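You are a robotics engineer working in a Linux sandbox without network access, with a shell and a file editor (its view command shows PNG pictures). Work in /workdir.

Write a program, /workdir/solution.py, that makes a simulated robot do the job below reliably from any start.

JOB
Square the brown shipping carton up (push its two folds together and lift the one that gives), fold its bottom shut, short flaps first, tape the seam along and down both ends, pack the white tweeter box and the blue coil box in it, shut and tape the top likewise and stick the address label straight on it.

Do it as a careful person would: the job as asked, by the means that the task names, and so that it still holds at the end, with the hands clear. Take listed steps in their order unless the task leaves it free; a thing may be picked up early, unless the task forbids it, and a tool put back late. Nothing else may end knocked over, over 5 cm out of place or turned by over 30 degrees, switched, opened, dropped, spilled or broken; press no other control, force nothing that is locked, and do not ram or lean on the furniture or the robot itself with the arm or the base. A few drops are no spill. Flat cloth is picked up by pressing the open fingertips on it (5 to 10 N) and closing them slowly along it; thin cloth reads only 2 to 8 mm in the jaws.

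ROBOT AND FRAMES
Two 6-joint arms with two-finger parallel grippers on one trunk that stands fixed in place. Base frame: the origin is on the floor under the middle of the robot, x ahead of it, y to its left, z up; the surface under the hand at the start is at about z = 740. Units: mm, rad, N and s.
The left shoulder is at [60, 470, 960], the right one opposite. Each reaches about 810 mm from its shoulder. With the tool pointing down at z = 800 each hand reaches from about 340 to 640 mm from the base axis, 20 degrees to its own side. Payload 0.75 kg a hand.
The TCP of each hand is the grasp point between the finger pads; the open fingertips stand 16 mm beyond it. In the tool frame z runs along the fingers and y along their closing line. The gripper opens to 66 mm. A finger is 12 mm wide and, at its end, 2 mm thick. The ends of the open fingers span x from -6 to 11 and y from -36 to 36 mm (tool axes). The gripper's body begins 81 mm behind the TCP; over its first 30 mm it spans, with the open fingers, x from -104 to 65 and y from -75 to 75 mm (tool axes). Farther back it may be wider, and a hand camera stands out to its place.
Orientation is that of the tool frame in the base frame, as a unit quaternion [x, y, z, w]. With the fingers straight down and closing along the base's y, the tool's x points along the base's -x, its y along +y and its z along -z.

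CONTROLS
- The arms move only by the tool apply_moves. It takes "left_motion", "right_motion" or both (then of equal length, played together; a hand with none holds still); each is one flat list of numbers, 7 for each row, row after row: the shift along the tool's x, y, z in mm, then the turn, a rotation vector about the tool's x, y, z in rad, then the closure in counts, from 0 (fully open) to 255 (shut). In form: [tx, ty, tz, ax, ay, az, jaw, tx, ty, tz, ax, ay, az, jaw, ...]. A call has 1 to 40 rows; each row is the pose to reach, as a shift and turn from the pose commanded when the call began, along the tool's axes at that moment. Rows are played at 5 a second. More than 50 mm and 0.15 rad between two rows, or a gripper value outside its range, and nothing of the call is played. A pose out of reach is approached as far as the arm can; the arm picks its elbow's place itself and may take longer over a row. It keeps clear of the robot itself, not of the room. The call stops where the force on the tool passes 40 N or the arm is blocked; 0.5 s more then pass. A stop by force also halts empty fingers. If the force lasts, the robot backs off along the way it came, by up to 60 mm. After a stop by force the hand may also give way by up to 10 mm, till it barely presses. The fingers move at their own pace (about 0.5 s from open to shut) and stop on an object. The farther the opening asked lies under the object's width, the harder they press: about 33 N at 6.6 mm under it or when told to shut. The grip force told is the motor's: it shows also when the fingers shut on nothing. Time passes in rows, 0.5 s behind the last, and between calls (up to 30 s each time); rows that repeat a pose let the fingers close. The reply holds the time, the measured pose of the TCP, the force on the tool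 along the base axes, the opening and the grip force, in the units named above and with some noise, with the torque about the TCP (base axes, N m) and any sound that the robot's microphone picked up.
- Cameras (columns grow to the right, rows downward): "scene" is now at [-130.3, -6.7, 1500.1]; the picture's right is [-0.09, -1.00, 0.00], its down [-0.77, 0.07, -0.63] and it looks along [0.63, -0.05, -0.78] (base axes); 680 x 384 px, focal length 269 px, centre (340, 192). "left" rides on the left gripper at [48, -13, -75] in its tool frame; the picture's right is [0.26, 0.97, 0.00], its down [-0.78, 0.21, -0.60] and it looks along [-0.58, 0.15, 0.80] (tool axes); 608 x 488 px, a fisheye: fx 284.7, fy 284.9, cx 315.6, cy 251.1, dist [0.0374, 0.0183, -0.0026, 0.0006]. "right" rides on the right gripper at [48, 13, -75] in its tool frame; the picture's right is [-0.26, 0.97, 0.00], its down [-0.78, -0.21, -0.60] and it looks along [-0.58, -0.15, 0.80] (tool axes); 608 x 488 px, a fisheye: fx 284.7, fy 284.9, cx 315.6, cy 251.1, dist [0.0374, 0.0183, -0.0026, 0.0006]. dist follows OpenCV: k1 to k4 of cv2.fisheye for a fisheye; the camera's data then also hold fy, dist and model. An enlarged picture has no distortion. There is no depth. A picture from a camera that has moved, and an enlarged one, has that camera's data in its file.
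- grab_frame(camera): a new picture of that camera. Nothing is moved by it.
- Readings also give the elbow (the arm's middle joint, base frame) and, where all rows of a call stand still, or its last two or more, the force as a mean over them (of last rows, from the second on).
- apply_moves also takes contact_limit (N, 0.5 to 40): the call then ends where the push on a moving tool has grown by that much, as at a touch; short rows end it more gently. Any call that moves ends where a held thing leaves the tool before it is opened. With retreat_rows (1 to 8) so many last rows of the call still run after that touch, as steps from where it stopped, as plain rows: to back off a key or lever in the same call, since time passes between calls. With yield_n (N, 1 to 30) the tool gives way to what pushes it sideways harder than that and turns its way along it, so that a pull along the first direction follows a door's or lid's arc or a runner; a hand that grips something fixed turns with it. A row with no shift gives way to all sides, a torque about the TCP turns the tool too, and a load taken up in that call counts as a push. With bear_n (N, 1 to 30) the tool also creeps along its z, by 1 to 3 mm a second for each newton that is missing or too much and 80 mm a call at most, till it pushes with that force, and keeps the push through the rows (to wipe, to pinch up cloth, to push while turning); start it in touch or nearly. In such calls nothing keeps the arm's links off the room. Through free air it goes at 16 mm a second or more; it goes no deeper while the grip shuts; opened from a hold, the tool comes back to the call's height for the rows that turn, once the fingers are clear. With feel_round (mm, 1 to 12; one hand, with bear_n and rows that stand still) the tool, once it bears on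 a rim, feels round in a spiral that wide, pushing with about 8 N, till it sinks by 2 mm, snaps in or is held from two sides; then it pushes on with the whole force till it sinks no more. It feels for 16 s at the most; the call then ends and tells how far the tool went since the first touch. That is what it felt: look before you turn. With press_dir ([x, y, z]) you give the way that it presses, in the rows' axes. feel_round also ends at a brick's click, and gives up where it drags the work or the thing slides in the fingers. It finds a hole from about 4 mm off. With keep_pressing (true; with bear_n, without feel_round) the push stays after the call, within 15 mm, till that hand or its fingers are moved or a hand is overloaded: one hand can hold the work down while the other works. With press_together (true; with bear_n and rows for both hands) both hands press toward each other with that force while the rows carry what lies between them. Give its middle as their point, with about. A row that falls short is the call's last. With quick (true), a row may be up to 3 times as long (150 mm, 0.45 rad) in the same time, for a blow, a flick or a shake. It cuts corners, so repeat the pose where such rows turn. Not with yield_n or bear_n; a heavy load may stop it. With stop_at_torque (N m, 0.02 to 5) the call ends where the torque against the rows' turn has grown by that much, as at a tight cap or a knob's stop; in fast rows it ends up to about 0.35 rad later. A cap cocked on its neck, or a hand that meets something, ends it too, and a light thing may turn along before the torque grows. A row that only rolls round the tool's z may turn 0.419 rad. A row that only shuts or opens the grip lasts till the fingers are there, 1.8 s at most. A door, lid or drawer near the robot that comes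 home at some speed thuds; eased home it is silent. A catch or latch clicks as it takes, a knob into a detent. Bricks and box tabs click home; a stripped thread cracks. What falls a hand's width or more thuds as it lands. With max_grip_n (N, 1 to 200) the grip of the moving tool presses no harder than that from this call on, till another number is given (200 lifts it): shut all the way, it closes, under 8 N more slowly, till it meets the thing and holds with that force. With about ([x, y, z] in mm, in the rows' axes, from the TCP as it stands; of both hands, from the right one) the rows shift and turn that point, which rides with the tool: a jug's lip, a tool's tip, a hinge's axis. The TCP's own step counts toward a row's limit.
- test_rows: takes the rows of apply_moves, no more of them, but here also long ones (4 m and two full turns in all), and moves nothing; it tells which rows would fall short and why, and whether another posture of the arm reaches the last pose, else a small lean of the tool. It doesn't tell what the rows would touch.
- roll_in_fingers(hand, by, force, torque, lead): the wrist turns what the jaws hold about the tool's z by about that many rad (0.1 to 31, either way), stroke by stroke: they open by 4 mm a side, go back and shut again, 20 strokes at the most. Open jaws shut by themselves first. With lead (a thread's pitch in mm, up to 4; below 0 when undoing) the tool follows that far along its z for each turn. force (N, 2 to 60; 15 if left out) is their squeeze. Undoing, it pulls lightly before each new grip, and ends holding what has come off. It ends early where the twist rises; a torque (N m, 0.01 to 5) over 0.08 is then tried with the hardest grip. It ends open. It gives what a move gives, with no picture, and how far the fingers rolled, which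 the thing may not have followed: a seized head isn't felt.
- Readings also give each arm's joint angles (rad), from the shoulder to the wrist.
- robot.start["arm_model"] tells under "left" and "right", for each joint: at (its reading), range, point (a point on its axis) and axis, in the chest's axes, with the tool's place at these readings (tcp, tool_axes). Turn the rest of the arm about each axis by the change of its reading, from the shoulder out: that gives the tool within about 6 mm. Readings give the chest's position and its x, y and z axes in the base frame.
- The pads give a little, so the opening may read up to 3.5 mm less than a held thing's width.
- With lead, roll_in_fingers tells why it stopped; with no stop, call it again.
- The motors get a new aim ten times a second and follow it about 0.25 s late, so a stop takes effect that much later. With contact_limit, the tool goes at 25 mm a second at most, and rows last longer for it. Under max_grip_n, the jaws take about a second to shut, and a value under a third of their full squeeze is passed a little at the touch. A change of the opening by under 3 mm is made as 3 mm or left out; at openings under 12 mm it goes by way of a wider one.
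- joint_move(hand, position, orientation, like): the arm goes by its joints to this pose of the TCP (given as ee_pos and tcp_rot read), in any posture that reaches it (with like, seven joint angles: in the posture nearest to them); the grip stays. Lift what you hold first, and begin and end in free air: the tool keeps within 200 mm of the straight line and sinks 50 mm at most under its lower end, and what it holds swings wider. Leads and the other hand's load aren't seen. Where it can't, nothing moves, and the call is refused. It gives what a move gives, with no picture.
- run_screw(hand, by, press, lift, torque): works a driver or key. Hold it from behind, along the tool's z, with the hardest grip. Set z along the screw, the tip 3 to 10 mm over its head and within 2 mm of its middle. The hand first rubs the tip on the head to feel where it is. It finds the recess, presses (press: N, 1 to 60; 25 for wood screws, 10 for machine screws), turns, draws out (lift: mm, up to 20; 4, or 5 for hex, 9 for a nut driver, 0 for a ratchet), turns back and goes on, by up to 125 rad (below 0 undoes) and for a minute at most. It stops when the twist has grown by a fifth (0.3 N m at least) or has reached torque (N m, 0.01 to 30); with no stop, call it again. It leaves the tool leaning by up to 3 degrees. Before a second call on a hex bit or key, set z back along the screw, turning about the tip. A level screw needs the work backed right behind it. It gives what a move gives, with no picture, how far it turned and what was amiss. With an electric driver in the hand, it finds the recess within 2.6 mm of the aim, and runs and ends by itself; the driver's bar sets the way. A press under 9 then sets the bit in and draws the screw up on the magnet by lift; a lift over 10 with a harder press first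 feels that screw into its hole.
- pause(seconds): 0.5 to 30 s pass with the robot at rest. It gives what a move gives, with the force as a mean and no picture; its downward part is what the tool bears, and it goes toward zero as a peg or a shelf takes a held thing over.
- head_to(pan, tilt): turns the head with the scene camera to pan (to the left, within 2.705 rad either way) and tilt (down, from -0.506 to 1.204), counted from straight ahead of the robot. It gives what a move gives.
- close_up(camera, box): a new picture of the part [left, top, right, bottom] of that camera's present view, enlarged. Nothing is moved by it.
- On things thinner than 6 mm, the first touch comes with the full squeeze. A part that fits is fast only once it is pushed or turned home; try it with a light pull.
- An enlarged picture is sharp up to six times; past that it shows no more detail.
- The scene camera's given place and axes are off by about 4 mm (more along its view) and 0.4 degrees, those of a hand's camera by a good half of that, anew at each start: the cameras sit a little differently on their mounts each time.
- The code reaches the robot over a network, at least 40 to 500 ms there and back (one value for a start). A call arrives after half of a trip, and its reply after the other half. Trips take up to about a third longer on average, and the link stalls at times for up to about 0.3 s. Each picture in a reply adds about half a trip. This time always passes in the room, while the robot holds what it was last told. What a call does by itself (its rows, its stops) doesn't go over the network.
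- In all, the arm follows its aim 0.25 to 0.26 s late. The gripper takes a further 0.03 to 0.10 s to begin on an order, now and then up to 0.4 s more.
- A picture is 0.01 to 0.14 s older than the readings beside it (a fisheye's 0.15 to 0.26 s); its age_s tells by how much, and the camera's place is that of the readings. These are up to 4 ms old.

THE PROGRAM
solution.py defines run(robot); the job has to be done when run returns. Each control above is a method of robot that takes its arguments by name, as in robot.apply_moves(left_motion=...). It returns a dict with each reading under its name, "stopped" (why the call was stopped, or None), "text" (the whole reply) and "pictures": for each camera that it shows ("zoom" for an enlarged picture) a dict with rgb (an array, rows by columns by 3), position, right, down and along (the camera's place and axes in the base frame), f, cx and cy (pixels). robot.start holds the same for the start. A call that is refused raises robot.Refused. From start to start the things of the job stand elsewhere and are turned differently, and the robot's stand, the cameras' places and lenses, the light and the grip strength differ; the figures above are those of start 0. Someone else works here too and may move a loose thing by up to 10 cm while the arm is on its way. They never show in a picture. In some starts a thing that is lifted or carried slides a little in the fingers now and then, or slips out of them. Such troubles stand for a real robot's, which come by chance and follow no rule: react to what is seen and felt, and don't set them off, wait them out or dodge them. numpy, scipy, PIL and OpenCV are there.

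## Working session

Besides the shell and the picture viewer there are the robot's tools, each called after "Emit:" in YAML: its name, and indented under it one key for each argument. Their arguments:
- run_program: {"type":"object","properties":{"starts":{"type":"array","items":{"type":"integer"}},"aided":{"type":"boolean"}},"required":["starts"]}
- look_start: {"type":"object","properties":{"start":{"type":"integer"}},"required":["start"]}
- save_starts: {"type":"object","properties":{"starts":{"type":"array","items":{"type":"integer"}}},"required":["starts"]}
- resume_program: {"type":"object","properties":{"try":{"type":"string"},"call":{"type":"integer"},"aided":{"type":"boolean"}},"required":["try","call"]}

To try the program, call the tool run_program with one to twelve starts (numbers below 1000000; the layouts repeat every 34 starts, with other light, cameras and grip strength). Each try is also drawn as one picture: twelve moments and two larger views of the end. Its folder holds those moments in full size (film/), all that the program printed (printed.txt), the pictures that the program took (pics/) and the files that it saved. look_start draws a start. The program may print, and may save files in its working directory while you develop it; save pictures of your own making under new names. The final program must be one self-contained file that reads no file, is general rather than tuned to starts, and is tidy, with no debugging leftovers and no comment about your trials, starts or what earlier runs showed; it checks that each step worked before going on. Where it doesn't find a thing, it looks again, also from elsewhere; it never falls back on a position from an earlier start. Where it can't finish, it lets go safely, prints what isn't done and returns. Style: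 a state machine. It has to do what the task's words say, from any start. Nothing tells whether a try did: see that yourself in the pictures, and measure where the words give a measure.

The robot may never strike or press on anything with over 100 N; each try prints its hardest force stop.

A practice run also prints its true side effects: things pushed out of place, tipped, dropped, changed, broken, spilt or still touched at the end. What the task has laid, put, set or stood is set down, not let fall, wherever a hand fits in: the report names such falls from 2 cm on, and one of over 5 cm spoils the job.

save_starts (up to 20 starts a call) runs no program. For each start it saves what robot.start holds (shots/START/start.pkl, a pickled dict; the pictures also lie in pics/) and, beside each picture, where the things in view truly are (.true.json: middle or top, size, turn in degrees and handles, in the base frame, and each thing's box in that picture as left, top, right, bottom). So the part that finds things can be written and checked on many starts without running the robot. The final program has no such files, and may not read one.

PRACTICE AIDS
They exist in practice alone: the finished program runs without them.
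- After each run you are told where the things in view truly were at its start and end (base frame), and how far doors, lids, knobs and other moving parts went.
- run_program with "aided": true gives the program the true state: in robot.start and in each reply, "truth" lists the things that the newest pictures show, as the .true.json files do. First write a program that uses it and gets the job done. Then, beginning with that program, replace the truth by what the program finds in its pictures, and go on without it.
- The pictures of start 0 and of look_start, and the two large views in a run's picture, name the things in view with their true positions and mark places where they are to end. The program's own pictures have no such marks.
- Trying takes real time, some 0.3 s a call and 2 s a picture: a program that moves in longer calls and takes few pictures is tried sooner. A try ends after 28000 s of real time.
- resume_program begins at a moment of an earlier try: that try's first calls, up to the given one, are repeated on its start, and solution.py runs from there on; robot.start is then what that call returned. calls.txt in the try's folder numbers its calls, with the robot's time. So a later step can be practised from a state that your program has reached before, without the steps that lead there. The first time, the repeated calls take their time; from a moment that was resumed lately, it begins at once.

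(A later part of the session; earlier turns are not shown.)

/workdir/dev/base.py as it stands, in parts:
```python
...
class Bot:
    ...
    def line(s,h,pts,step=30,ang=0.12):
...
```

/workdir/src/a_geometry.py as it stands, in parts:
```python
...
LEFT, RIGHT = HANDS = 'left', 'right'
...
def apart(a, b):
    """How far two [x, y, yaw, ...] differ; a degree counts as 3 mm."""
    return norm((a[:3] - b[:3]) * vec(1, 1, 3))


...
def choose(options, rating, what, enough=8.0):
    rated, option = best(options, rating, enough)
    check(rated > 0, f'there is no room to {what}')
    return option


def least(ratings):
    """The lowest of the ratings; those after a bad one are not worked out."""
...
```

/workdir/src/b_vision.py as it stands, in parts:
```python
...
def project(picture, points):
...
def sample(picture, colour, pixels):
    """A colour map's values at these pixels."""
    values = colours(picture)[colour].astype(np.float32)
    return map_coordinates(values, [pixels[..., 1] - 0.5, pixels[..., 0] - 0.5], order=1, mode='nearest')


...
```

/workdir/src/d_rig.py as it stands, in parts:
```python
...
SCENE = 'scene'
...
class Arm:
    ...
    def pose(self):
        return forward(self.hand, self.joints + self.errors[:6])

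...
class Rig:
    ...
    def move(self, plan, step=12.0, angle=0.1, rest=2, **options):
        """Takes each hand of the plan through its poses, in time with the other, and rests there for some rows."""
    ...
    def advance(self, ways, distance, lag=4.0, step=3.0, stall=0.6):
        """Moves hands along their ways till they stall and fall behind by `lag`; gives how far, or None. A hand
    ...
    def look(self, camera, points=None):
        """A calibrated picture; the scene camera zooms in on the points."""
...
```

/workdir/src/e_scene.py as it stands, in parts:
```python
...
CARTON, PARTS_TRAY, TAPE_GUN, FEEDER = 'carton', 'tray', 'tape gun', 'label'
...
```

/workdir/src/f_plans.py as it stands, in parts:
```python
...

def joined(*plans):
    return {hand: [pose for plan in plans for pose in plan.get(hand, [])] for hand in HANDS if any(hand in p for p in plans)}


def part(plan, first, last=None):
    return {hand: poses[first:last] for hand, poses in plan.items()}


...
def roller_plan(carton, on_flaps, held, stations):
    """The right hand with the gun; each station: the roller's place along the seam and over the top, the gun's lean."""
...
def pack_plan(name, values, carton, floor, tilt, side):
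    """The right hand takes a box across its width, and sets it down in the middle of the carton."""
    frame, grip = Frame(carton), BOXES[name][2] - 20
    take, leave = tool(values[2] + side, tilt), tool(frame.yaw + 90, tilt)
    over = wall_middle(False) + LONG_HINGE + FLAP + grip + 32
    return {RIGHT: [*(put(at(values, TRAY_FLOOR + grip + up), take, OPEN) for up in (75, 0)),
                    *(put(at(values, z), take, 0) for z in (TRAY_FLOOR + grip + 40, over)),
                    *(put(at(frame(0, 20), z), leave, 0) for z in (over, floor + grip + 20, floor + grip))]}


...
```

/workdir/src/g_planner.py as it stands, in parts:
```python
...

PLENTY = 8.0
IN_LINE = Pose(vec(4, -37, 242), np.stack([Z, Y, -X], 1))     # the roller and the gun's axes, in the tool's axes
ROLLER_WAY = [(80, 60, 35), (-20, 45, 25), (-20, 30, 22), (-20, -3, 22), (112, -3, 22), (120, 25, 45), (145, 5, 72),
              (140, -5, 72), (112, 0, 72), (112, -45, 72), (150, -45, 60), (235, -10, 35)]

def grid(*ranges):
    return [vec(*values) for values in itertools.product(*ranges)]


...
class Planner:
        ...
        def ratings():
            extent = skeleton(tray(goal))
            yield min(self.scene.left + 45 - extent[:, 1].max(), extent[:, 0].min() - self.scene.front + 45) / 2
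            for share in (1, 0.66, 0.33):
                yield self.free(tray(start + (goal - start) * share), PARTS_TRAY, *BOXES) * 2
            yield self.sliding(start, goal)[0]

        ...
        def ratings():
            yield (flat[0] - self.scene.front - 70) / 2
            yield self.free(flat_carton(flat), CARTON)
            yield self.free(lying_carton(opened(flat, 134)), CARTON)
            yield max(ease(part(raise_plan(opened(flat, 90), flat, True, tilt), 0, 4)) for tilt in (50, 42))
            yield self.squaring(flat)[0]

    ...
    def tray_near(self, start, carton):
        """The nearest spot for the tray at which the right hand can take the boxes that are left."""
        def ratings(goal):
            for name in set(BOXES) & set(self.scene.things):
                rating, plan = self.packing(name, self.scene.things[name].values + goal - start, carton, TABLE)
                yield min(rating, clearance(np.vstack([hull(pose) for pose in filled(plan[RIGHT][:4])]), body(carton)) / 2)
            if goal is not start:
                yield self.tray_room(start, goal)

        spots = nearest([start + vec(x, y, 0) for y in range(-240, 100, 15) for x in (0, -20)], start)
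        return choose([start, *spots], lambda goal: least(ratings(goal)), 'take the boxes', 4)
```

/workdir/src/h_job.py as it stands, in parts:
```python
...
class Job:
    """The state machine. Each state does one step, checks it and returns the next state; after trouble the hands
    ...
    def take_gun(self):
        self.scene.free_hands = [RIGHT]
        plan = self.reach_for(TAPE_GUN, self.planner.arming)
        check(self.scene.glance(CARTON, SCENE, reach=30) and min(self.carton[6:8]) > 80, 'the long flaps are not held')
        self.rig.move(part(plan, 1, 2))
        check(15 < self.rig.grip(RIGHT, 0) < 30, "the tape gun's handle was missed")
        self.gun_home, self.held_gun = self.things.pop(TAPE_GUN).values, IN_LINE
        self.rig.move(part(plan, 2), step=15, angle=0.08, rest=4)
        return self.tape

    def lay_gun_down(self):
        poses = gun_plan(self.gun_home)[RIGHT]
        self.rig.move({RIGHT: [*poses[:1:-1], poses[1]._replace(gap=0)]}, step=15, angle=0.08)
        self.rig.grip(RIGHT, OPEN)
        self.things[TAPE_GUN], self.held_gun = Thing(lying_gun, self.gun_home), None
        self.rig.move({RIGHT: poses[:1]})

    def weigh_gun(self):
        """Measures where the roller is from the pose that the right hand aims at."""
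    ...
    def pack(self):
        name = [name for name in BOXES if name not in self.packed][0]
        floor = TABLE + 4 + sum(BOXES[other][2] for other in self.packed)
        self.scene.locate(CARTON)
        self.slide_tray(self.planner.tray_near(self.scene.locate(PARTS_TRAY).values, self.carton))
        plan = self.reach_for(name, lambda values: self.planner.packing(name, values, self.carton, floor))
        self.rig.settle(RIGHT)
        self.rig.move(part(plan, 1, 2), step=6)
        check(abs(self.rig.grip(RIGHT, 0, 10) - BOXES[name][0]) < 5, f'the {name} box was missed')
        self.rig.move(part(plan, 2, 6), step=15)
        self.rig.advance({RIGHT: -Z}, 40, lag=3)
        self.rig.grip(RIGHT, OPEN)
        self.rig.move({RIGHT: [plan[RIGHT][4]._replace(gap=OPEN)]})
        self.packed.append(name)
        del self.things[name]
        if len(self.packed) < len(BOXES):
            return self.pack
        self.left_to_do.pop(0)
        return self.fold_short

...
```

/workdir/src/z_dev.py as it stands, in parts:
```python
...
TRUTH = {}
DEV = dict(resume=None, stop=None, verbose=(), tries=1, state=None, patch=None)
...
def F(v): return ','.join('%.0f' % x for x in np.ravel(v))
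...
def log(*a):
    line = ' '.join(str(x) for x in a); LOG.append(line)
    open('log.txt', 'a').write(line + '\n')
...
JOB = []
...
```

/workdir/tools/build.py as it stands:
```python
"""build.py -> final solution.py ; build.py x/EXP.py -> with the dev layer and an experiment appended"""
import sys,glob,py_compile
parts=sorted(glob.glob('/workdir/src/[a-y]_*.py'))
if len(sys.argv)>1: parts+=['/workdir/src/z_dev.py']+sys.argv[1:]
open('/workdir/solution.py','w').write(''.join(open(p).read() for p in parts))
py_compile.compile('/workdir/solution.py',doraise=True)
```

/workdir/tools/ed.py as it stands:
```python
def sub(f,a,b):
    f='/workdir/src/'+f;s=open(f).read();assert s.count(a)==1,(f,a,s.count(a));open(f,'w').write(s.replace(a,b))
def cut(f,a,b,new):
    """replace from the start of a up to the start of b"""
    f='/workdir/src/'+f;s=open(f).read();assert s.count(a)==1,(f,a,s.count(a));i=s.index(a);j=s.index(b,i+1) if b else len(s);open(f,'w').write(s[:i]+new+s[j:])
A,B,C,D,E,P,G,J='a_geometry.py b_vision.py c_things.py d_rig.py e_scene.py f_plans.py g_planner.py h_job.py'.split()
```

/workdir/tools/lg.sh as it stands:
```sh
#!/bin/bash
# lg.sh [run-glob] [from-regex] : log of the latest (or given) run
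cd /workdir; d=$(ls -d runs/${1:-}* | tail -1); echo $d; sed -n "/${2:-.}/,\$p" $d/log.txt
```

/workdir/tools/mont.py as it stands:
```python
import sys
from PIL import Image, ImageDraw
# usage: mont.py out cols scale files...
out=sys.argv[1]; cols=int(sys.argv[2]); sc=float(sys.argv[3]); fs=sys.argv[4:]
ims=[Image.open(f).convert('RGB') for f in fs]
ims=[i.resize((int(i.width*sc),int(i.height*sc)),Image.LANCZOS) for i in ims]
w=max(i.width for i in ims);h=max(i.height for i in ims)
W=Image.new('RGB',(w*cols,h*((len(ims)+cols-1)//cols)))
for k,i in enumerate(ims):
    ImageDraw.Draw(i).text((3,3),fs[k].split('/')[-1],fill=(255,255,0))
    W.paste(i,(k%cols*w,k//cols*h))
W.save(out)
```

View /workdir/scratch/m.png

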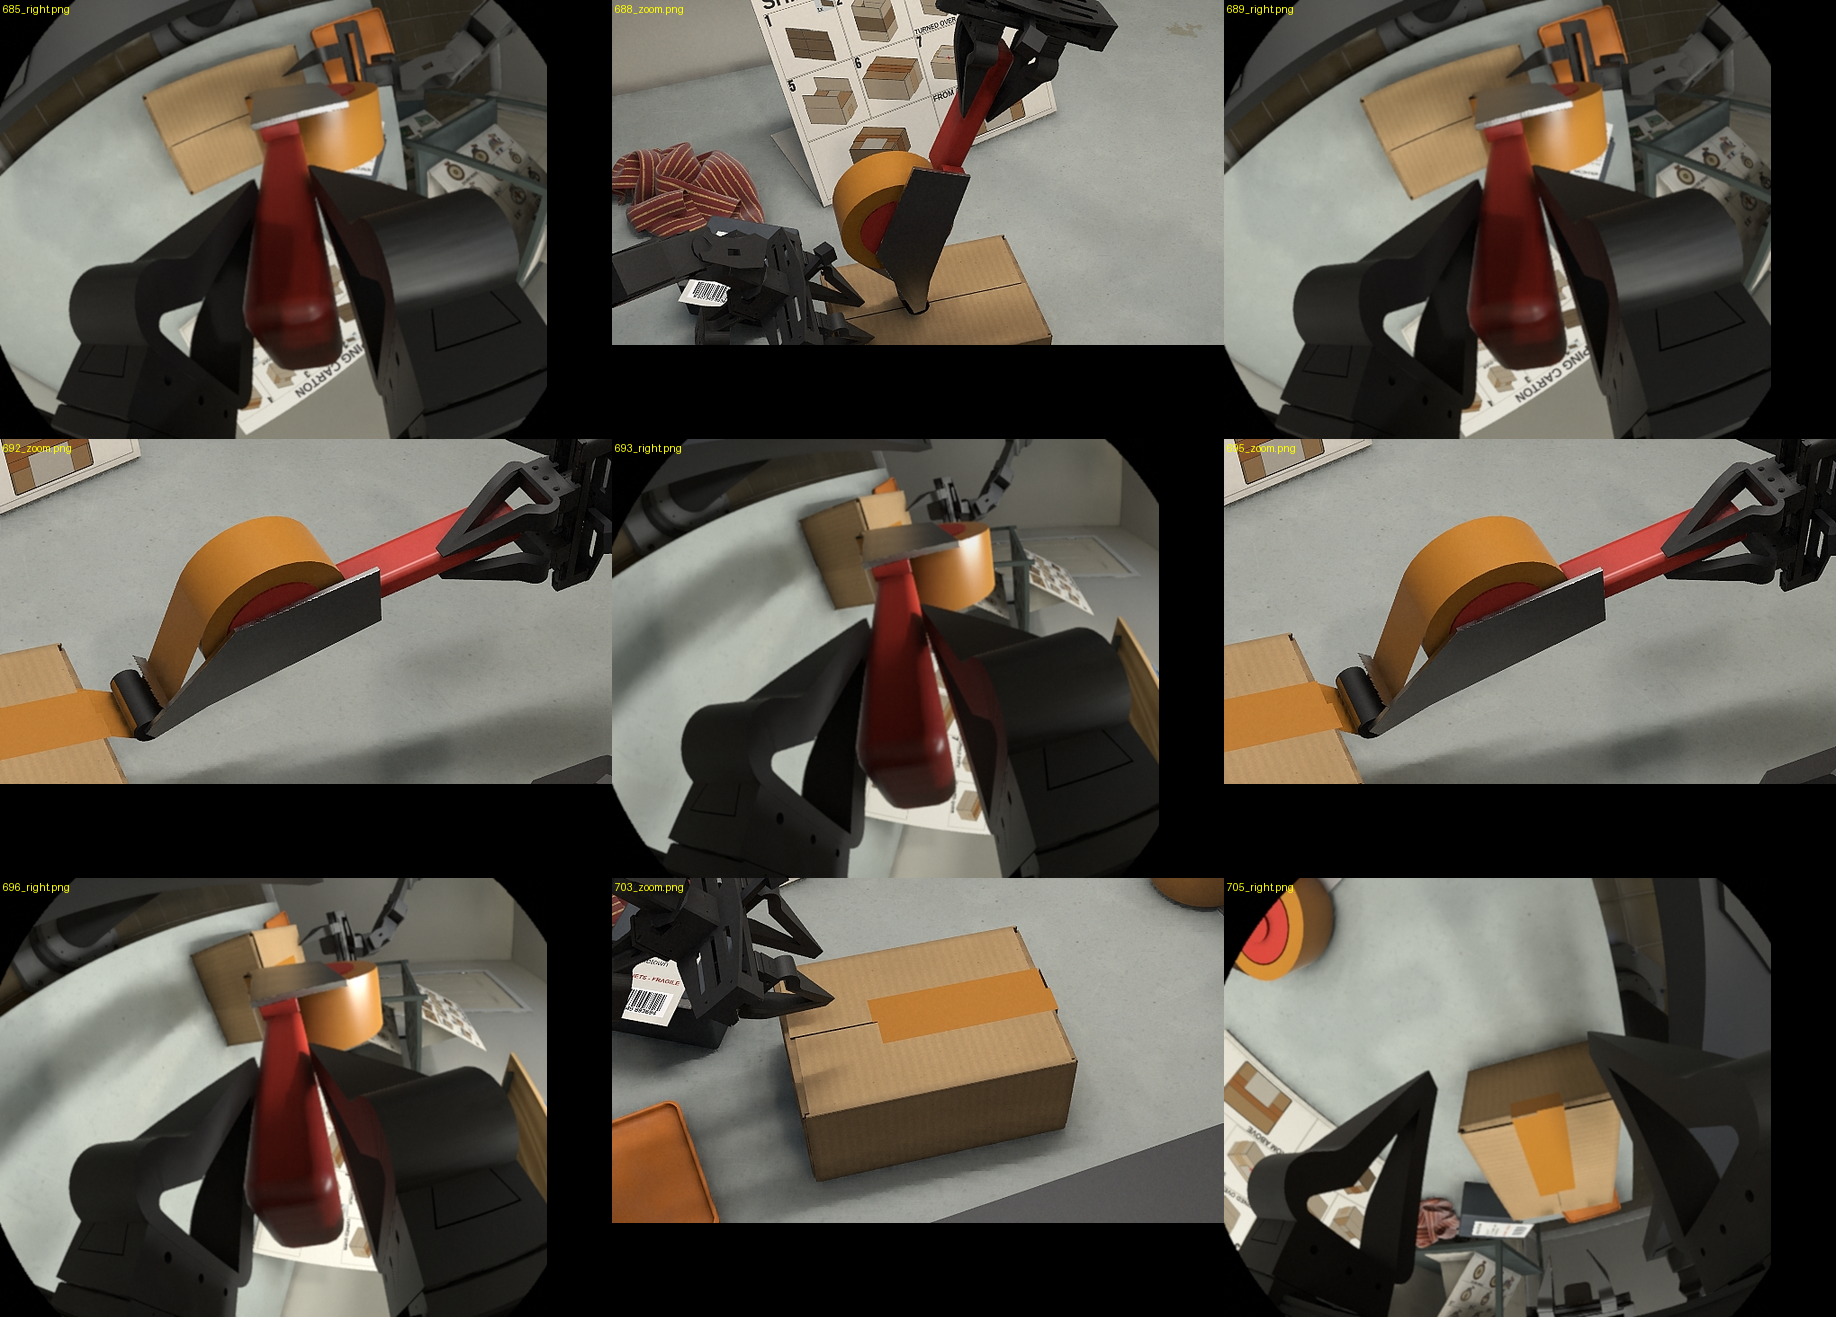

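```bash
cd /workdir; python3 - <<'E'
import cv2,numpy as np
a=cv2.imread('runs/094_start27/pics/705_right.png')[140:300,230:470]
b=cv2.imread('runs/094_start27/pics/696_right.png')[40:200,160:400]
c=cv2.imread('runs/093_start27/pics/528_right.png')
im=np.hstack([a,b]);im=(255*(im/255)**0.7).astype(np.uint8)
cv2.imwrite('scratch/m.png',cv2.resize(im,None,fx=3.5,fy=3.5,interpolation=cv2.INTER_CUBIC))
E
ls runs/094_start27/pics | tr '\n' ' ' | cut -c1-900; ls runs/094_start27/film
```

```text
671_zoom.json 671_zoom.png 673_zoom.json 673_zoom.png 674_right.json 674_right.png 675_zoom.json 675_zoom.png 680_zoom.json 680_zoom.png 681_right.json 681_right.png 684_zoom.json 684_zoom.png 685_right.json 685_right.png 688_zoom.json 688_zoom.png 689_right.json 689_right.png 692_zoom.json 692_zoom.png 693_right.json 693_right.png 695_zoom.json 695_zoom.png 696_right.json 696_right.png 703_zoom.json 703_zoom.png 705_right.json 705_right.png 
00_977s.png
01_1032s.png
02_1032s.png
03_1087s.png
04_1147s.png
05_1147s.png
06_1207s.png
07_1207s.png
08_1272s.png
09_1340s.png
10_1340s.png
11_1403s.png
```

View /workdir/scratch/m.png

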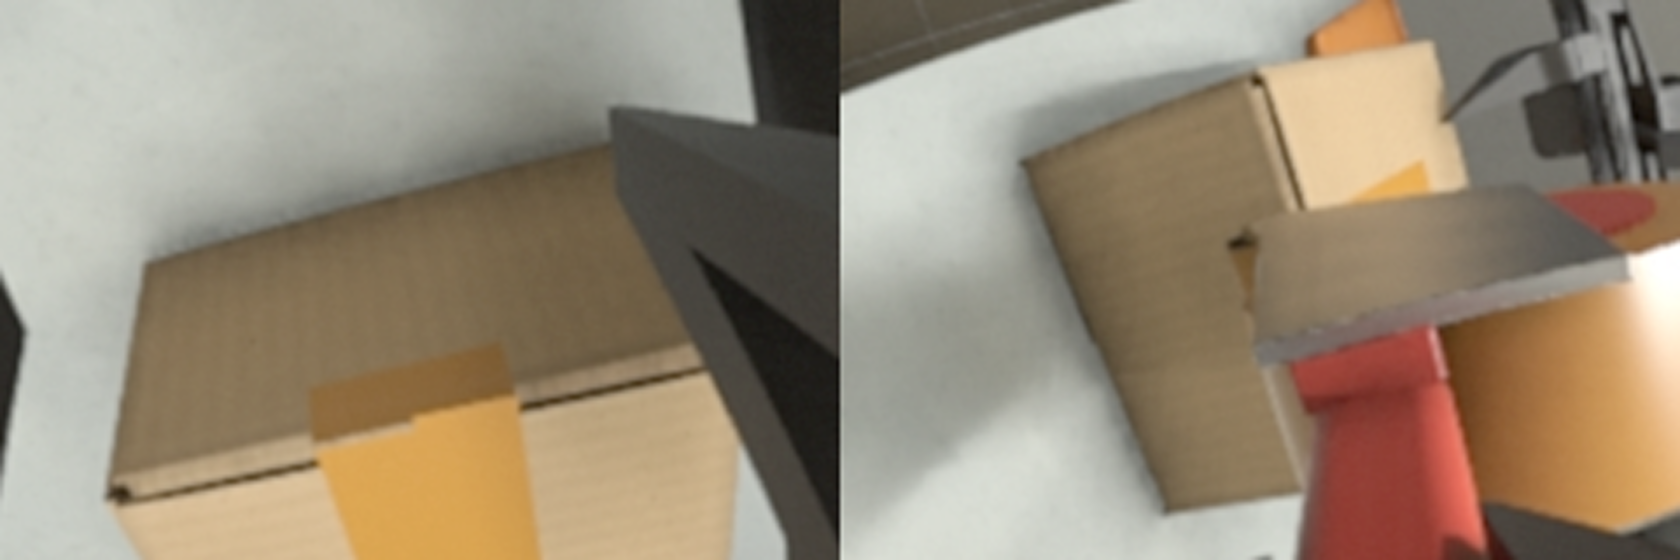

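```bash
cd /workdir; ls runs/092_start27/pics/*.png | tr '\n' ' ' | sed 's/runs.092_start27.pics.//g'; echo; ls runs/093_start27/pics/*.png | tr '\n' ' '| sed 's/runs.093_start27.pics.//g'; python3 tools/mont.py scratch/m.png 3 0.8 $(ls runs/092_start27/pics/*{right,left}.png) runs/093_start27/pics/61[12]*.png runs/093_start27/pics/63[12]*.png
```

```text
432_right.png 433_zoom.png 434_zoom.png 437_zoom.png 438_left.png 439_right.png 453_zoom.png 455_zoom.png 457_zoom.png 459_zoom.png 461_zoom.png 463_zoom.png 465_zoom.png 467_zoom.png 469_zoom.png 471_zoom.png 474_zoom.png 478_zoom.png 479_right.png 
504_zoom.png 505_zoom.png 506_zoom.png 508_zoom.png 509_left.png 521_zoom.png 522_zoom.png 523_zoom.png 524_zoom.png 527_zoom.png 528_right.png 545_zoom.png 546_zoom.png 547_zoom.png 549_zoom.png 550_left.png 559_zoom.png 560_zoom.png 561_zoom.png 563_zoom.png 564_right.png 588_zoom.png 589_zoom.png 590_zoom.png 592_zoom.png 593_left.png 605_zoom.png 606_zoom.png 607_zoom.png 610_zoom.png 611_left.png 612_right.png 626_zoom.png 627_zoom.png 630_zoom.png 631_left.png 632_right.png 641_zoom.png 644_zoom.png 645_left.png 646_right.png 660_zoom.png 
```

View /workdir/scratch/m.png

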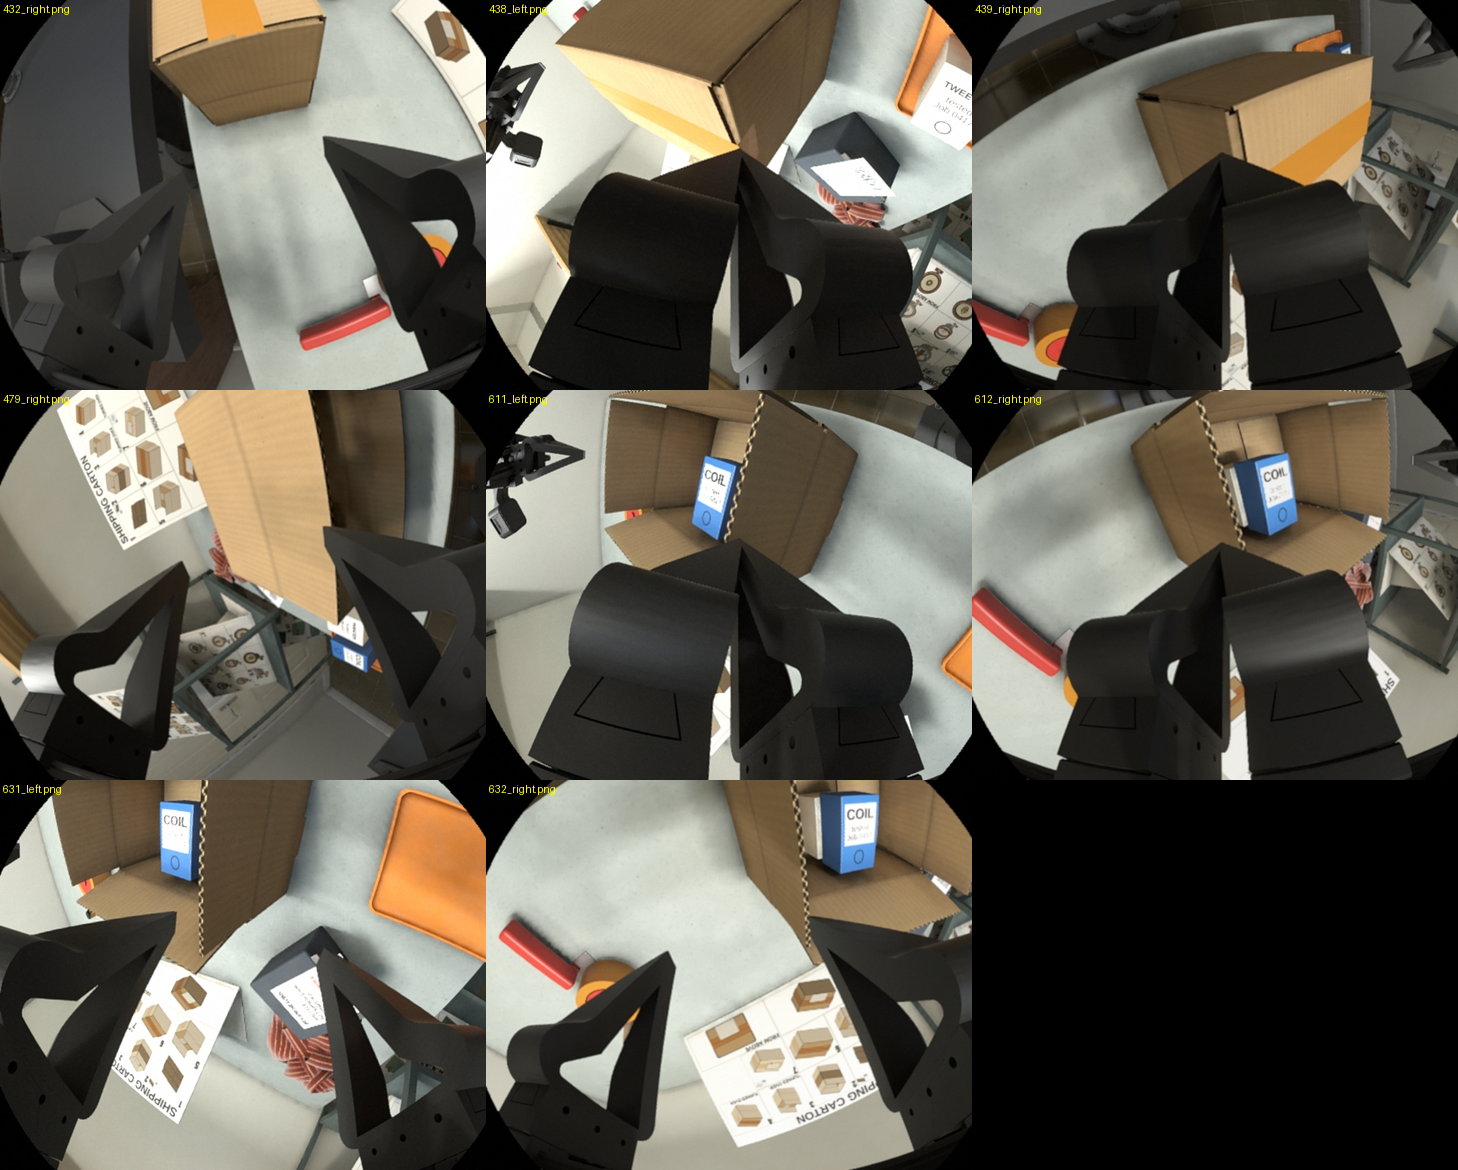

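```bash
cd /workdir; cat > x/a.py <<'E'
DEV.update(resume='093_start27/m604', stop=['hold_flaps2'])
ROLLER_WAY[6:]=[(145, 8, 83), (140, -2, 83), (107, -2, 83), (107, -20, 83), (107, -40, 83), (150, -45, 70), (235, -10, 35)]
def tape(self):
    for first, last in ((0, 2), (2, 3), (3, 7), (7, 8), (8, 9), (9, 10), (10, 11), (11, 13)):
        keep=self.held_gun
        self.weigh_gun()
        if first>8: self.held_gun=keep
        self.rig.move(roller_plan(self.carton, self.on_flaps, self.held_gun, ROLLER_WAY[first:last]), step=8, angle=0.06, rest=4)
    self.weigh_gun()
    self.lay_gun_down()
    return self.check_tape
Job.tape=tape
_taped=taped
def taped(picture,line,across):
    if line[0][2]!=line[-1][2]:
        for a in (-50,-10,10,50): log('   leg',a,F(100*sample(picture,'warm',project(picture,np.array([line[0]+Z*(15-d)+across*a for d in range(0,80,5)])))))
    return _taped(picture,line,across)
E
python3 tools/build.py x/a.py; python3 tools/mock.py 27 | tail -3
```

```text
survey 0 | make_room 6 | lay_out 16 | push_open 23 | overbend 37 | stand_up 45 | fold_short 57 | fold_long 67 | take_gun 80 | tape 85 | check_tape 99 | hold_flaps 102 | take_gun 132 | tape 137 | check_tape 151 | lay_over 154 | stand_up2 164 | pack2 175 | pack2 196 | fold_short2 204 | fold_long2 228 | take_gun2 241 | tape2 246 | check_tape2 260 | hold_flaps2 263 | calls 263
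mock 27 calls 263 rows 3654 pics 4
```

Emit:
resume_program:
  try: "093_start27"
  call: 604
  aided: true

```text
start 27: the program ran to its end; ended at 1399 s after 45 calls; force stops 0; side effects: none; picture: runs/095_start27/film.png
truly, at the start (base frame, mm): brown shipping carton middle [383.0, -249.0, 742.0], turned -73.0 degrees; white tweeter box middle [339.0, 22.0, 769.0], turned 93.0 degrees; brown shipping carton inside top [340.0, -262.0, 818.0], turned -73.0 degrees; blue coil box middle [330.0, 111.0, 765.0], turned 97.0 degrees; address label middle [507.0, 14.0, 815.0], turned -123.0 degrees; orange parts tray middle [335.0, 66.0, 746.0], turned 95.0 degrees; label feeder middle [529.0, -1.0, 777.0], turned -123.0 degrees; brown shipping carton back wall middle [427.0, -392.0, 751.0], turned to 178.0 degrees (shut 90.0, open 0.0); brown shipping carton back top flap middle [512.0, -365.0, 751.0], turned to 0.0 degrees (shut 90.0, open 0.0); brown shipping carton back bottom flap middle [343.0, -418.0, 751.0], turned to 0.0 degrees (shut 90.0, open 0.0); brown shipping carton left top flap middle [453.0, -190.0, 748.0], turned to 0.0 degrees (shut 90.0, open 0.0); brown shipping carton left wall middle [372.0, -215.0, 748.0], turned to 2.0 degrees (shut 90.0, open 0.0); brown shipping carton front top flap middle [467.0, -222.0, 742.0], turned to 0.0 degrees (shut 90.0, open 0.0); brown shipping carton front bottom flap middle [298.0, -275.0, 742.0], turned to 0.0 degrees (shut 90.0, open 0.0); red tape gun middle [460.0, -595.0, 769.0], turned 10.0 degrees; brown shipping carton left bottom flap middle [291.0, -241.0, 748.0], turned to 0.0 degrees (shut 90.0, open 0.0)
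truly, at the end (base frame, mm): brown shipping carton middle [285.0, -180.0, 792.0], turned 84.0 degrees; blue coil box middle [382.0, -186.0, 811.0], turned 84.0 degrees; address label middle [507.0, 14.0, 815.0], turned -123.0 degrees; brown shipping carton right top flap middle [371.0, -114.0, 839.0], turned to 90.1 degrees (shut 90.0, open 0.0); brown shipping carton front top flap middle [323.0, -185.0, 843.0], turned to 90.3 degrees (shut 90.0, open 0.0); brown shipping carton back top flap middle [400.0, -189.0, 843.0], turned to 90.3 degrees (shut 90.0, open 0.0); brown shipping carton right wall middle [374.0, -76.0, 792.0], turned to 88.4 degrees (shut 90.0, open 0.0); brown shipping carton left top flap middle [353.0, -260.0, 839.0], turned to 90.0 degrees (shut 90.0, open 0.0); brown shipping carton left wall middle [350.0, -298.0, 792.0], turned to 88.4 degrees (shut 90.0, open 0.0); brown shipping carton back wall middle [438.0, -193.0, 792.0], turned to 91.6 degrees (shut 90.0, open 0.0); label feeder middle [529.0, -1.0, 777.0], turned -123.0 degrees; orange parts tray middle [331.0, 111.0, 746.0], turned 95.0 degrees; red tape gun middle [469.0, -584.0, 769.0], turned 9.0 degrees; red grille cloth middle [736.0, 57.0, 761.0], its own corners [[753.0, 146.0, 741.0], [817.0, 49.0, 741.0], [637.0, 3.0, 741.0], [668.0, 51.0, 777.0]], 23% lying open
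truly, parts that move: brown shipping carton back wall turns from 90 (shut) to 0 (open) degrees: 178 at the start, 91.5 to 178 on the way, 91.6 at the end; brown shipping carton back top flap turns from 90 (shut) to 0 (open) degrees: 0 at the start, 0 to 90.3 on the way, 90.3 at the end; brown shipping carton back bottom flap turns from 90 (shut) to 0 (open) degrees: 0 at the start, 0 to 90 on the way, 90 at the end; brown shipping carton left top flap turns from 90 (shut) to 0 (open) degrees: 0 at the start, 0 to 90.1 on the way, 90 at the end; brown shipping carton left wall turns from 90 (shut) to 0 (open) degrees: 2 at the start, 2 to 88.5 on the way, 88.4 at the end; brown shipping carton front top flap turns from 90 (shut) to 0 (open) degrees: 0 at the start, 0 to 90.3 on the way, 90.3 at the end; brown shipping carton front bottom flap turns from 90 (shut) to 0 (open) degrees: 0 at the start, 0 to 90 on the way, 90 at the end; brown shipping carton left bottom flap turns from 90 (shut) to 0 (open) degrees: 0 at the start, 0 to 89.7 on the way, 89.7 at the end
take_gun2 604 | tape2 613 | check_tape2 645 | hold_flaps2 649 | calls 649
```

```bash
cd /workdir; tools/lg.sh "" "STATE tape" | cut -c1-150 | sed 's/ [bflr][bwt]=[0-9-]*//g'; d=$(ls -d runs/* | tail -1); python3 tools/mont.py scratch/m.png 3 0.8 $(ls $d/pics/*zoom.png | tail -6 | head -4) $(ls $d/pics/*right.png | tail -1)
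```

```text
runs/095_start27
STATE tape2 613 t=1326
  gun 615 0.55/47 in -6,-34,252 roller 484,-585,883 lean 10 side 10 centre err 8,2,-2 handle err 5,3,-2
  m 617 r 351,-244,1114 lag -0,-3,-4 g22 F-11,-7,-13
  gun 619 0.70/50 in -8,-40,249 roller 363,-178,891 lean 24 side -0 centre err 5,4,2 handle err 4,5,2
  m 620 r 348,-229,1101 lag -0,-3,-5 g22 F2,-1,4
  gun 622 0.68/48 in -5,-40,250 roller 360,-169,875 lean 23 side -1 centre err 6,4,1 handle err 5,5,2
  m 624 r 317,-560,913 lag 0,2,-4 g22 F-5,11,-0
  gun 626 0.60/48 in -8,-36,253 roller 350,-332,858 lean 84 side 1 centre err 8,2,1 handle err 7,3,-0
  m 627 r 315,-557,905 lag -1,1,-4 g22 F0,-2,1
  gun 629 0.68/54 in -7,-35,251 roller 347,-331,845 lean 83 side -1 centre err 8,2,1 handle err 7,2,0
  m 630 r 321,-535,910 lag 0,-11,3 g22 F5,-34,-4
  gun 632 0.70/55 in -11,-33,239 roller 353,-309,847 lean 82 side 1 centre err 7,3,1 handle err 7,3,-1
  m 633 r 322,-534,891 lag 1,-10,2 g22 F-7,-14,9
  gun 635 0.61/46 in -8,-18,238 roller 350,-308,844 lean 86 side -2 centre err 5,3,2 handle err 5,3,2
  m 636 r 321,-525,867 lag 1,-1,-3 g22 F-8,3,4
  gun 638 0.65/46 in -2,-52,243 roller 344,-307,790 lean 79 side -1 centre err 7,2,1 handle err 7,3,-1
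  m 639 r 318,-532,1045 lag -2,-2,-4 g22 F0,-1,-14
  gun 641 0.60/38 in -2,-63,244 roller 332,-451,826 lean 29 side -2 centre err 10,-2,-4 handle err 8,0,-3
  m 643 r 391,-614,750 lag 4,4,-0 g22 F5,-2,6
  m 644 r 389,-614,749 lag 2,4,-1 g66 F1,0,5
  m 645 r 387,-616,839 lag 0,3,-1 g66 F-3,1,-10
STATE check_tape2 645 t=1390
  m 646 l 367,-111,913 lag -1,2,-1 g48 F-2,1,-9
  see 647 carton 368,-184,-96,92,89,90,86,94 0.89/82 C 285,-180,792 y84 t90
  m 648 r 344,-398,920 lag -1,-0,1 g66 F13,2,-2
   leg -50 52,49,61,61,61,60,59,61,60,61,59,60,60,60,60,60
   leg -10 117,113,99,100,99,101,99,98,98,101,104,104,110,98,66,59
   leg 10 64,101,101,101,99,100,99,101,100,101,103,102,107,88,61,58
   leg 50 46,53,56,57,57,57,57,58,58,59,58,57,58,58,58,58
STATE hold_flaps2 649 t=0
```

View /workdir/scratch/m.png

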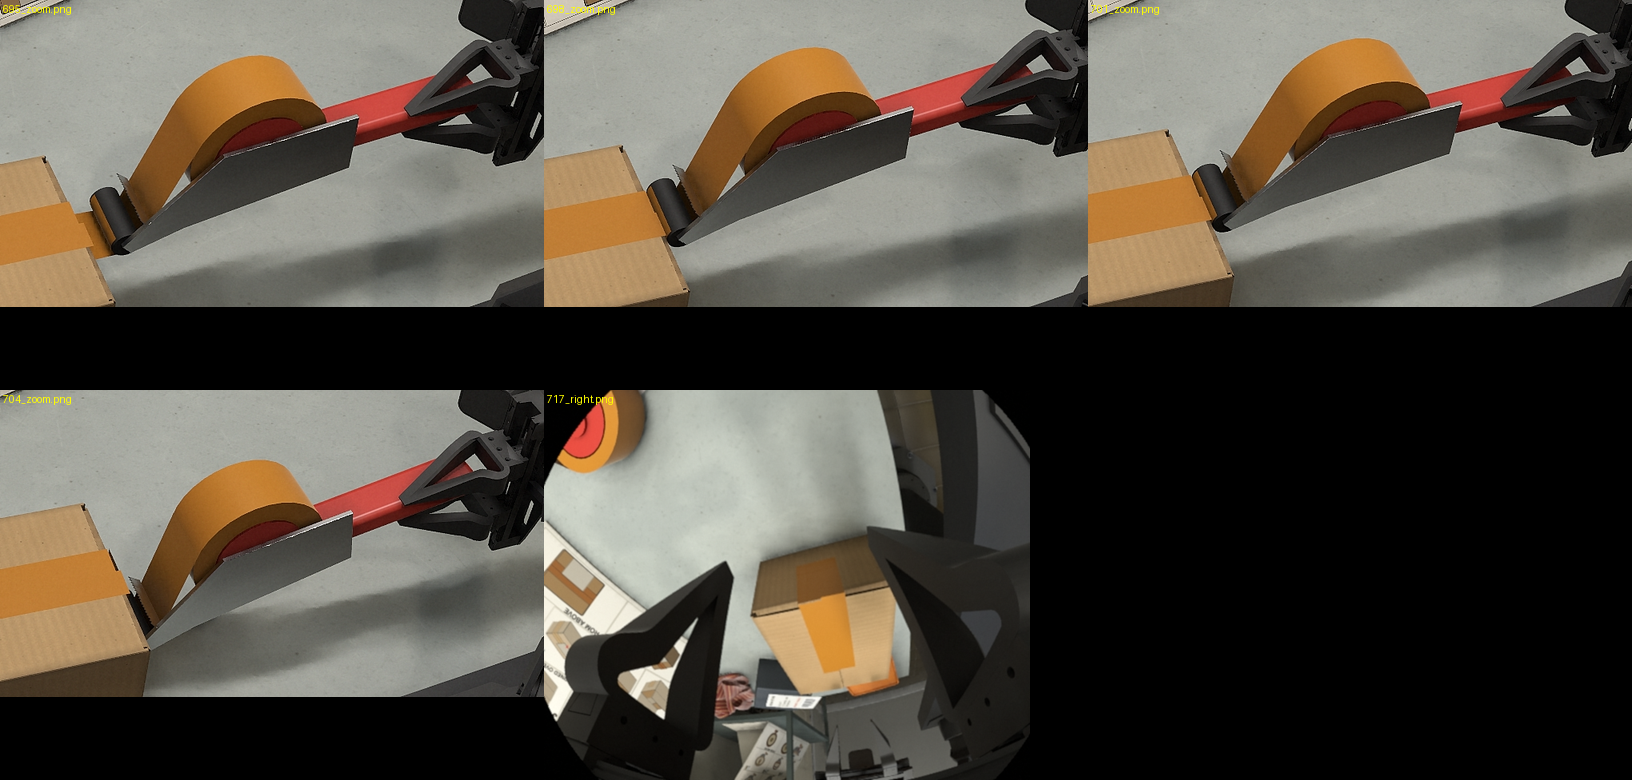

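```bash
cd /workdir; sed -i 's/^ROLLER_WAY.*/ROLLER_WAY[6:]=[(145, 0, 80), (138, -13, 80), (110, -13, 80), (110, -28, 80), (110, -43, 80), (150, -45, 70), (235, -10, 35)]/' x/a.py; python3 tools/build.py x/a.py
```

```text
(no output)
```

Emit:
resume_program:
  try: "093_start27"
  call: 604
  aided: true

```text
start 27: the program ran to its end; ended at 1398 s after 45 calls; force stops 0; side effects: none; picture: runs/096_start27/film.png
truly, at the start (base frame, mm): brown shipping carton middle [383.0, -249.0, 742.0], turned -73.0 degrees; white tweeter box middle [339.0, 22.0, 769.0], turned 93.0 degrees; brown shipping carton inside top [340.0, -262.0, 818.0], turned -73.0 degrees; blue coil box middle [330.0, 111.0, 765.0], turned 97.0 degrees; address label middle [507.0, 14.0, 815.0], turned -123.0 degrees; orange parts tray middle [335.0, 66.0, 746.0], turned 95.0 degrees; label feeder middle [529.0, -1.0, 777.0], turned -123.0 degrees; brown shipping carton back wall middle [427.0, -392.0, 751.0], turned to 178.0 degrees (shut 90.0, open 0.0); brown shipping carton back top flap middle [512.0, -365.0, 751.0], turned to 0.0 degrees (shut 90.0, open 0.0); brown shipping carton back bottom flap middle [343.0, -418.0, 751.0], turned to 0.0 degrees (shut 90.0, open 0.0); brown shipping carton left top flap middle [453.0, -190.0, 748.0], turned to 0.0 degrees (shut 90.0, open 0.0); brown shipping carton left wall middle [372.0, -215.0, 748.0], turned to 2.0 degrees (shut 90.0, open 0.0); brown shipping carton front top flap middle [467.0, -222.0, 742.0], turned to 0.0 degrees (shut 90.0, open 0.0); brown shipping carton front bottom flap middle [298.0, -275.0, 742.0], turned to 0.0 degrees (shut 90.0, open 0.0); red tape gun middle [460.0, -595.0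, 769.0], turned 10.0 degrees; brown shipping carton left bottom flap middle [291.0, -241.0, 748.0], turned to 0.0 degrees (shut 90.0, open 0.0)
truly, at the end (base frame, mm): brown shipping carton middle [277.0, -185.0, 792.0], turned 84.0 degrees; blue coil box middle [374.0, -190.0, 811.0], turned 84.0 degrees; address label middle [507.0, 14.0, 815.0], turned -123.0 degrees; brown shipping carton right top flap middle [363.0, -118.0, 839.0], turned to 90.1 degrees (shut 90.0, open 0.0); brown shipping carton back top flap middle [393.0, -193.0, 843.0], turned to 90.3 degrees (shut 90.0, open 0.0); brown shipping carton front top flap middle [315.0, -189.0, 843.0], turned to 90.3 degrees (shut 90.0, open 0.0); brown shipping carton right wall middle [366.0, -80.0, 792.0], turned to 88.4 degrees (shut 90.0, open 0.0); brown shipping carton left top flap middle [345.0, -264.0, 839.0], turned to 90.0 degrees (shut 90.0, open 0.0); brown shipping carton left wall middle [342.0, -302.0, 792.0], turned to 88.4 degrees (shut 90.0, open 0.0); brown shipping carton back wall middle [431.0, -198.0, 792.0], turned to 91.6 degrees (shut 90.0, open 0.0); label feeder middle [529.0, -1.0, 777.0], turned -123.0 degrees; orange parts tray middle [331.0, 111.0, 746.0], turned 95.0 degrees; red tape gun middle [471.0, -583.0, 769.0], turned 9.0 degrees; red grille cloth middle [736.0, 57.0, 761.0], its own corners [[753.0, 146.0, 741.0], [817.0, 49.0, 741.0], [637.0, 3.0, 741.0], [668.0, 51.0, 777.0]], 23% lying open
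truly, parts that move: brown shipping carton back wall turns from 90 (shut) to 0 (open) degrees: 178 at the start, 91.5 to 178 on the way, 91.6 at the end; brown shipping carton back top flap turns from 90 (shut) to 0 (open) degrees: 0 at the start, 0 to 90.3 on the way, 90.3 at the end; brown shipping carton back bottom flap turns from 90 (shut) to 0 (open) degrees: 0 at the start, 0 to 90 on the way, 90 at the end; brown shipping carton left top flap turns from 90 (shut) to 0 (open) degrees: 0 at the start, 0 to 90.1 on the way, 90 at the end; brown shipping carton left wall turns from 90 (shut) to 0 (open) degrees: 2 at the start, 2 to 88.5 on the way, 88.4 at the end; brown shipping carton front top flap turns from 90 (shut) to 0 (open) degrees: 0 at the start, 0 to 90.3 on the way, 90.3 at the end; brown shipping carton front bottom flap turns from 90 (shut) to 0 (open) degrees: 0 at the start, 0 to 90 on the way, 90 at the end; brown shipping carton left bottom flap turns from 90 (shut) to 0 (open) degrees: 0 at the start, 0 to 89.7 on the way, 89.7 at the end
take_gun2 604 | tape2 613 | check_tape2 645 | hold_flaps2 649 | calls 649
```

```bash
cd /workdir; tools/lg.sh "" "gun 626" | cut -c1-150 | sed 's/ [bflr][bwt]=[0-9-]*//g'
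```

```text
runs/096_start27
  gun 626 0.66/49 in -0,-38,251 roller 346,-333,847 lean 80 side -1 centre err 7,2,1 handle err 6,3,1
  m 627 r 317,-551,905 lag -1,0,-3 g22 F1,-5,1
  gun 629 0.66/52 in 2,-35,250 roller 346,-328,836 lean 81 side -1 centre err 6,2,1 handle err 6,3,1
  m 630 r 322,-527,904 lag -0,-4,-3 g23 F7,-20,-11
  gun 632 0.72/53 in -2,-59,241 roller 353,-314,811 lean 75 side 1 centre err 6,3,1 handle err 8,3,-2
  m 633 r 323,-526,890 lag 1,-4,-2 g23 F-6,-1,3
  gun 635 0.67/52 in -4,-60,241 roller 355,-314,794 lean 74 side 1 centre err 7,3,2 handle err 8,3,-2
  m 636 r 324,-526,874 lag 1,-4,-3 g23 F-7,-1,3
  gun 638 0.70/54 in -4,-60,241 roller 354,-314,780 lean 74 side 1 centre err 6,3,1 handle err 7,3,-1
  m 639 r 320,-532,1043 lag -2,-3,-4 g23 F1,-1,-13
  gun 641 0.59/40 in 9,-58,245 roller 330,-446,826 lean 31 side -3 centre err 6,2,1 handle err 8,-1,-3
  m 643 r 391,-615,750 lag 4,3,0 g22 F6,-1,5
  m 644 r 389,-614,749 lag 2,4,-1 g66 F3,0,5
  m 645 r 387,-615,839 lag 0,3,-1 g66 F-2,1,-10
STATE check_tape2 645 t=1389
  m 646 l 367,-111,914 lag -0,2,-0 g48 F-3,2,-9
  see 647 carton 360,-188,-96,92,89,90,86,95 0.92/85 C 277,-185,792 y84 t90
  m 648 r 337,-402,920 lag -1,0,1 g66 F12,0,-1
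   leg -50 54,50,62,60,61,61,60,60,61,61,59,60,61,60,60,60
   leg -10 117,115,101,99,99,100,99,99,99,100,103,102,105,104,101,99
   leg 10 73,101,101,101,99,101,100,101,100,101,103,101,104,102,97,97
   leg 50 47,53,56,56,57,57,57,58,58,59,58,58,58,59,58,57
STATE hold_flaps2 649 t=0
```

```bash
cd /workdir/tools; python3 - <<'E'
from ed import *
cut(G,'PLENTY = 8.0','IN_LINE','')
cut(G,'ROLLER_WAY = ','\n\ndef grid','''ROLLER_WAY = [(80, 60, 35), (-20, 45, 25), (-20, 30, 22), (-20, -3, 22), (112, -3, 22), (120, 25, 45), (145, 0, 80),
              (138, -13, 80), (110, -13, 80), (110, -38, 80), (150, -38, 70), (235, -10, 35)]
''')
cut(P,'def joined(','def part(','')
sub(P,"for z in (over, floor + grip + 20, floor + grip))]}","for z in (over, floor + grip + 20, floor + grip - 3))]}")
sub(J,'''        self.rig.advance({RIGHT: -Z}, 40, lag=3)
''','''        self.rig.move(part(plan, 6), step=3)
''')
sub(G,"        return choose([start, *spots], lambda goal: least(ratings(goal)), 'take the boxes', 4)","        return choose([start, *spots], lambda goal: least(ratings(goal)) + 3 * (goal is start), 'take the boxes', 5)")
sub(J,'''        self.gun_home, self.held_gun = self.things.pop(TAPE_GUN).values, IN_LINE
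''','''        found, self.held_gun = self.things.pop(TAPE_GUN).values, IN_LINE
        if self.gun_home is None or apart(found, self.gun_home) > 30:
            self.gun_home = found
''')
E
cd ..
cat > x/a.py <<'E'
DEV.update(resume='096_start27/m649', trace=['stick_label'])
def peek(rig):
    c = JOB[0]; p = c.arms[LEFT].pose.place; rig.look(SCENE, np.array([p + 130, p - 130])); rig.look(LEFT); log('     T', rig.calls, TRUTH.get('address label'))
E
python3 tools/build.py x/a.py; python3 tools/mock.py 27 | tail -3
```

```text
survey 0 | make_room 6 | lay_out 16 | push_open 23 | overbend 37 | stand_up 45 | fold_short 57 | fold_long 67 | take_gun 80 | tape 85 | check_tape 96 | hold_flaps 99 | take_gun 126 | tape 131 | check_tape 142 | lay_over 145 | stand_up2 153 | pack2 164 | pack2 183 | fold_short2 191 | fold_long2 215 | take_gun2 228 | tape2 233 | check_tape2 244 | hold_flaps2 247 | take_gun2 275 | tape2 280 | check_tape2 291 | stick_label2 294 | tidy_up2 319 | The job is done.
calls 329
mock 27 calls 329 rows 4779 pics 5
```

Emit:
resume_program:
  try: "096_start27"
  call: 649
  aided: true

```text
start 27: the program ran to its end; ended at 1662 s after 146 calls; force stops 0; side effects: none; picture: runs/097_start27/film.png
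truly, at the start (base frame, mm): brown shipping carton middle [383.0, -249.0, 742.0], turned -73.0 degrees; white tweeter box middle [339.0, 22.0, 769.0], turned 93.0 degrees; brown shipping carton inside top [340.0, -262.0, 818.0], turned -73.0 degrees; blue coil box middle [330.0, 111.0, 765.0], turned 97.0 degrees; address label middle [507.0, 14.0, 815.0], turned -123.0 degrees; orange parts tray middle [335.0, 66.0, 746.0], turned 95.0 degrees; label feeder middle [529.0, -1.0, 777.0], turned -123.0 degrees; brown shipping carton back wall middle [427.0, -392.0, 751.0], turned to 178.0 degrees (shut 90.0, open 0.0); brown shipping carton back top flap middle [512.0, -365.0, 751.0], turned to 0.0 degrees (shut 90.0, open 0.0); brown shipping carton back bottom flap middle [343.0, -418.0, 751.0], turned to 0.0 degrees (shut 90.0, open 0.0); brown shipping carton left top flap middle [453.0, -190.0, 748.0], turned to 0.0 degrees (shut 90.0, open 0.0); brown shipping carton left wall middle [372.0, -215.0, 748.0], turned to 2.0 degrees (shut 90.0, open 0.0); brown shipping carton front top flap middle [467.0, -222.0, 742.0], turned to 0.0 degrees (shut 90.0, open 0.0); brown shipping carton front bottom flap middle [298.0, -275.0, 742.0], turned to 0.0 degrees (shut 90.0, open 0.0); red tape gun middle [460.0, -595.0, 769.0], turned 10.0 degrees; brown shipping carton left bottom flap middle [291.0, -241.0, 748.0], turned to 0.0 degrees (shut 90.0, open 0.0)
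truly, at the end (base frame, mm): brown shipping carton middle [421.0, -194.0, 793.0], turned -94.0 degrees; blue coil box middle [324.0, -192.0, 812.0], turned -94.0 degrees; address label middle [507.0, 14.0, 815.0], turned -123.0 degrees; orange parts tray middle [331.0, 111.0, 746.0], turned 95.0 degrees; red tape gun middle [471.0, -584.0, 769.0], turned 9.0 degrees; brown shipping carton left wall middle [352.0, -79.0, 792.0], turned to 88.4 degrees (shut 90.0, open 0.0); brown shipping carton left top flap middle [351.0, -117.0, 840.0], turned to 88.3 degrees (shut 90.0, open 0.0); lid middle [-130.0, -730.0, 973.0], turned 90.0 degrees
truly, parts that move: brown shipping carton back wall turns from 90 (shut) to 0 (open) degrees: 178 at the start, 91.5 to 178 on the way, 91.6 at the end; brown shipping carton back top flap turns from 90 (shut) to 0 (open) degrees: 0 at the start, 0 to 90.3 on the way, 53 at the end; brown shipping carton back bottom flap turns from 90 (shut) to 0 (open) degrees: 0 at the start, 0 to 89.9 on the way, 89.9 at the end; brown shipping carton left top flap turns from 90 (shut) to 0 (open) degrees: 0 at the start, 0 to 90.2 on the way, 88.3 at the end; brown shipping carton left wall turns from 90 (shut) to 0 (open) degrees: 2 at the start, 2 to 88.5 on the way, 88.4 at the end; brown shipping carton front top flap turns from 90 (shut) to 0 (open) degrees: 0 at the start, 0 to 90.3 on the way, 52.9 at the end; brown shipping carton front bottom flap turns from 90 (shut) to 0 (open) degrees: 0 at the start, 0 to 0 on the way, 0 at the end; brown shipping carton left bottom flap turns from 90 (shut) to 0 (open) degrees: 0 at the start, 0 to 89.7 on the way, 89.7 at the end
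hold_flaps2 649 | hold_flaps: the carton does not come to its spot
Not done: shut the top, stick the label on, put the tray back.
calls 795
```

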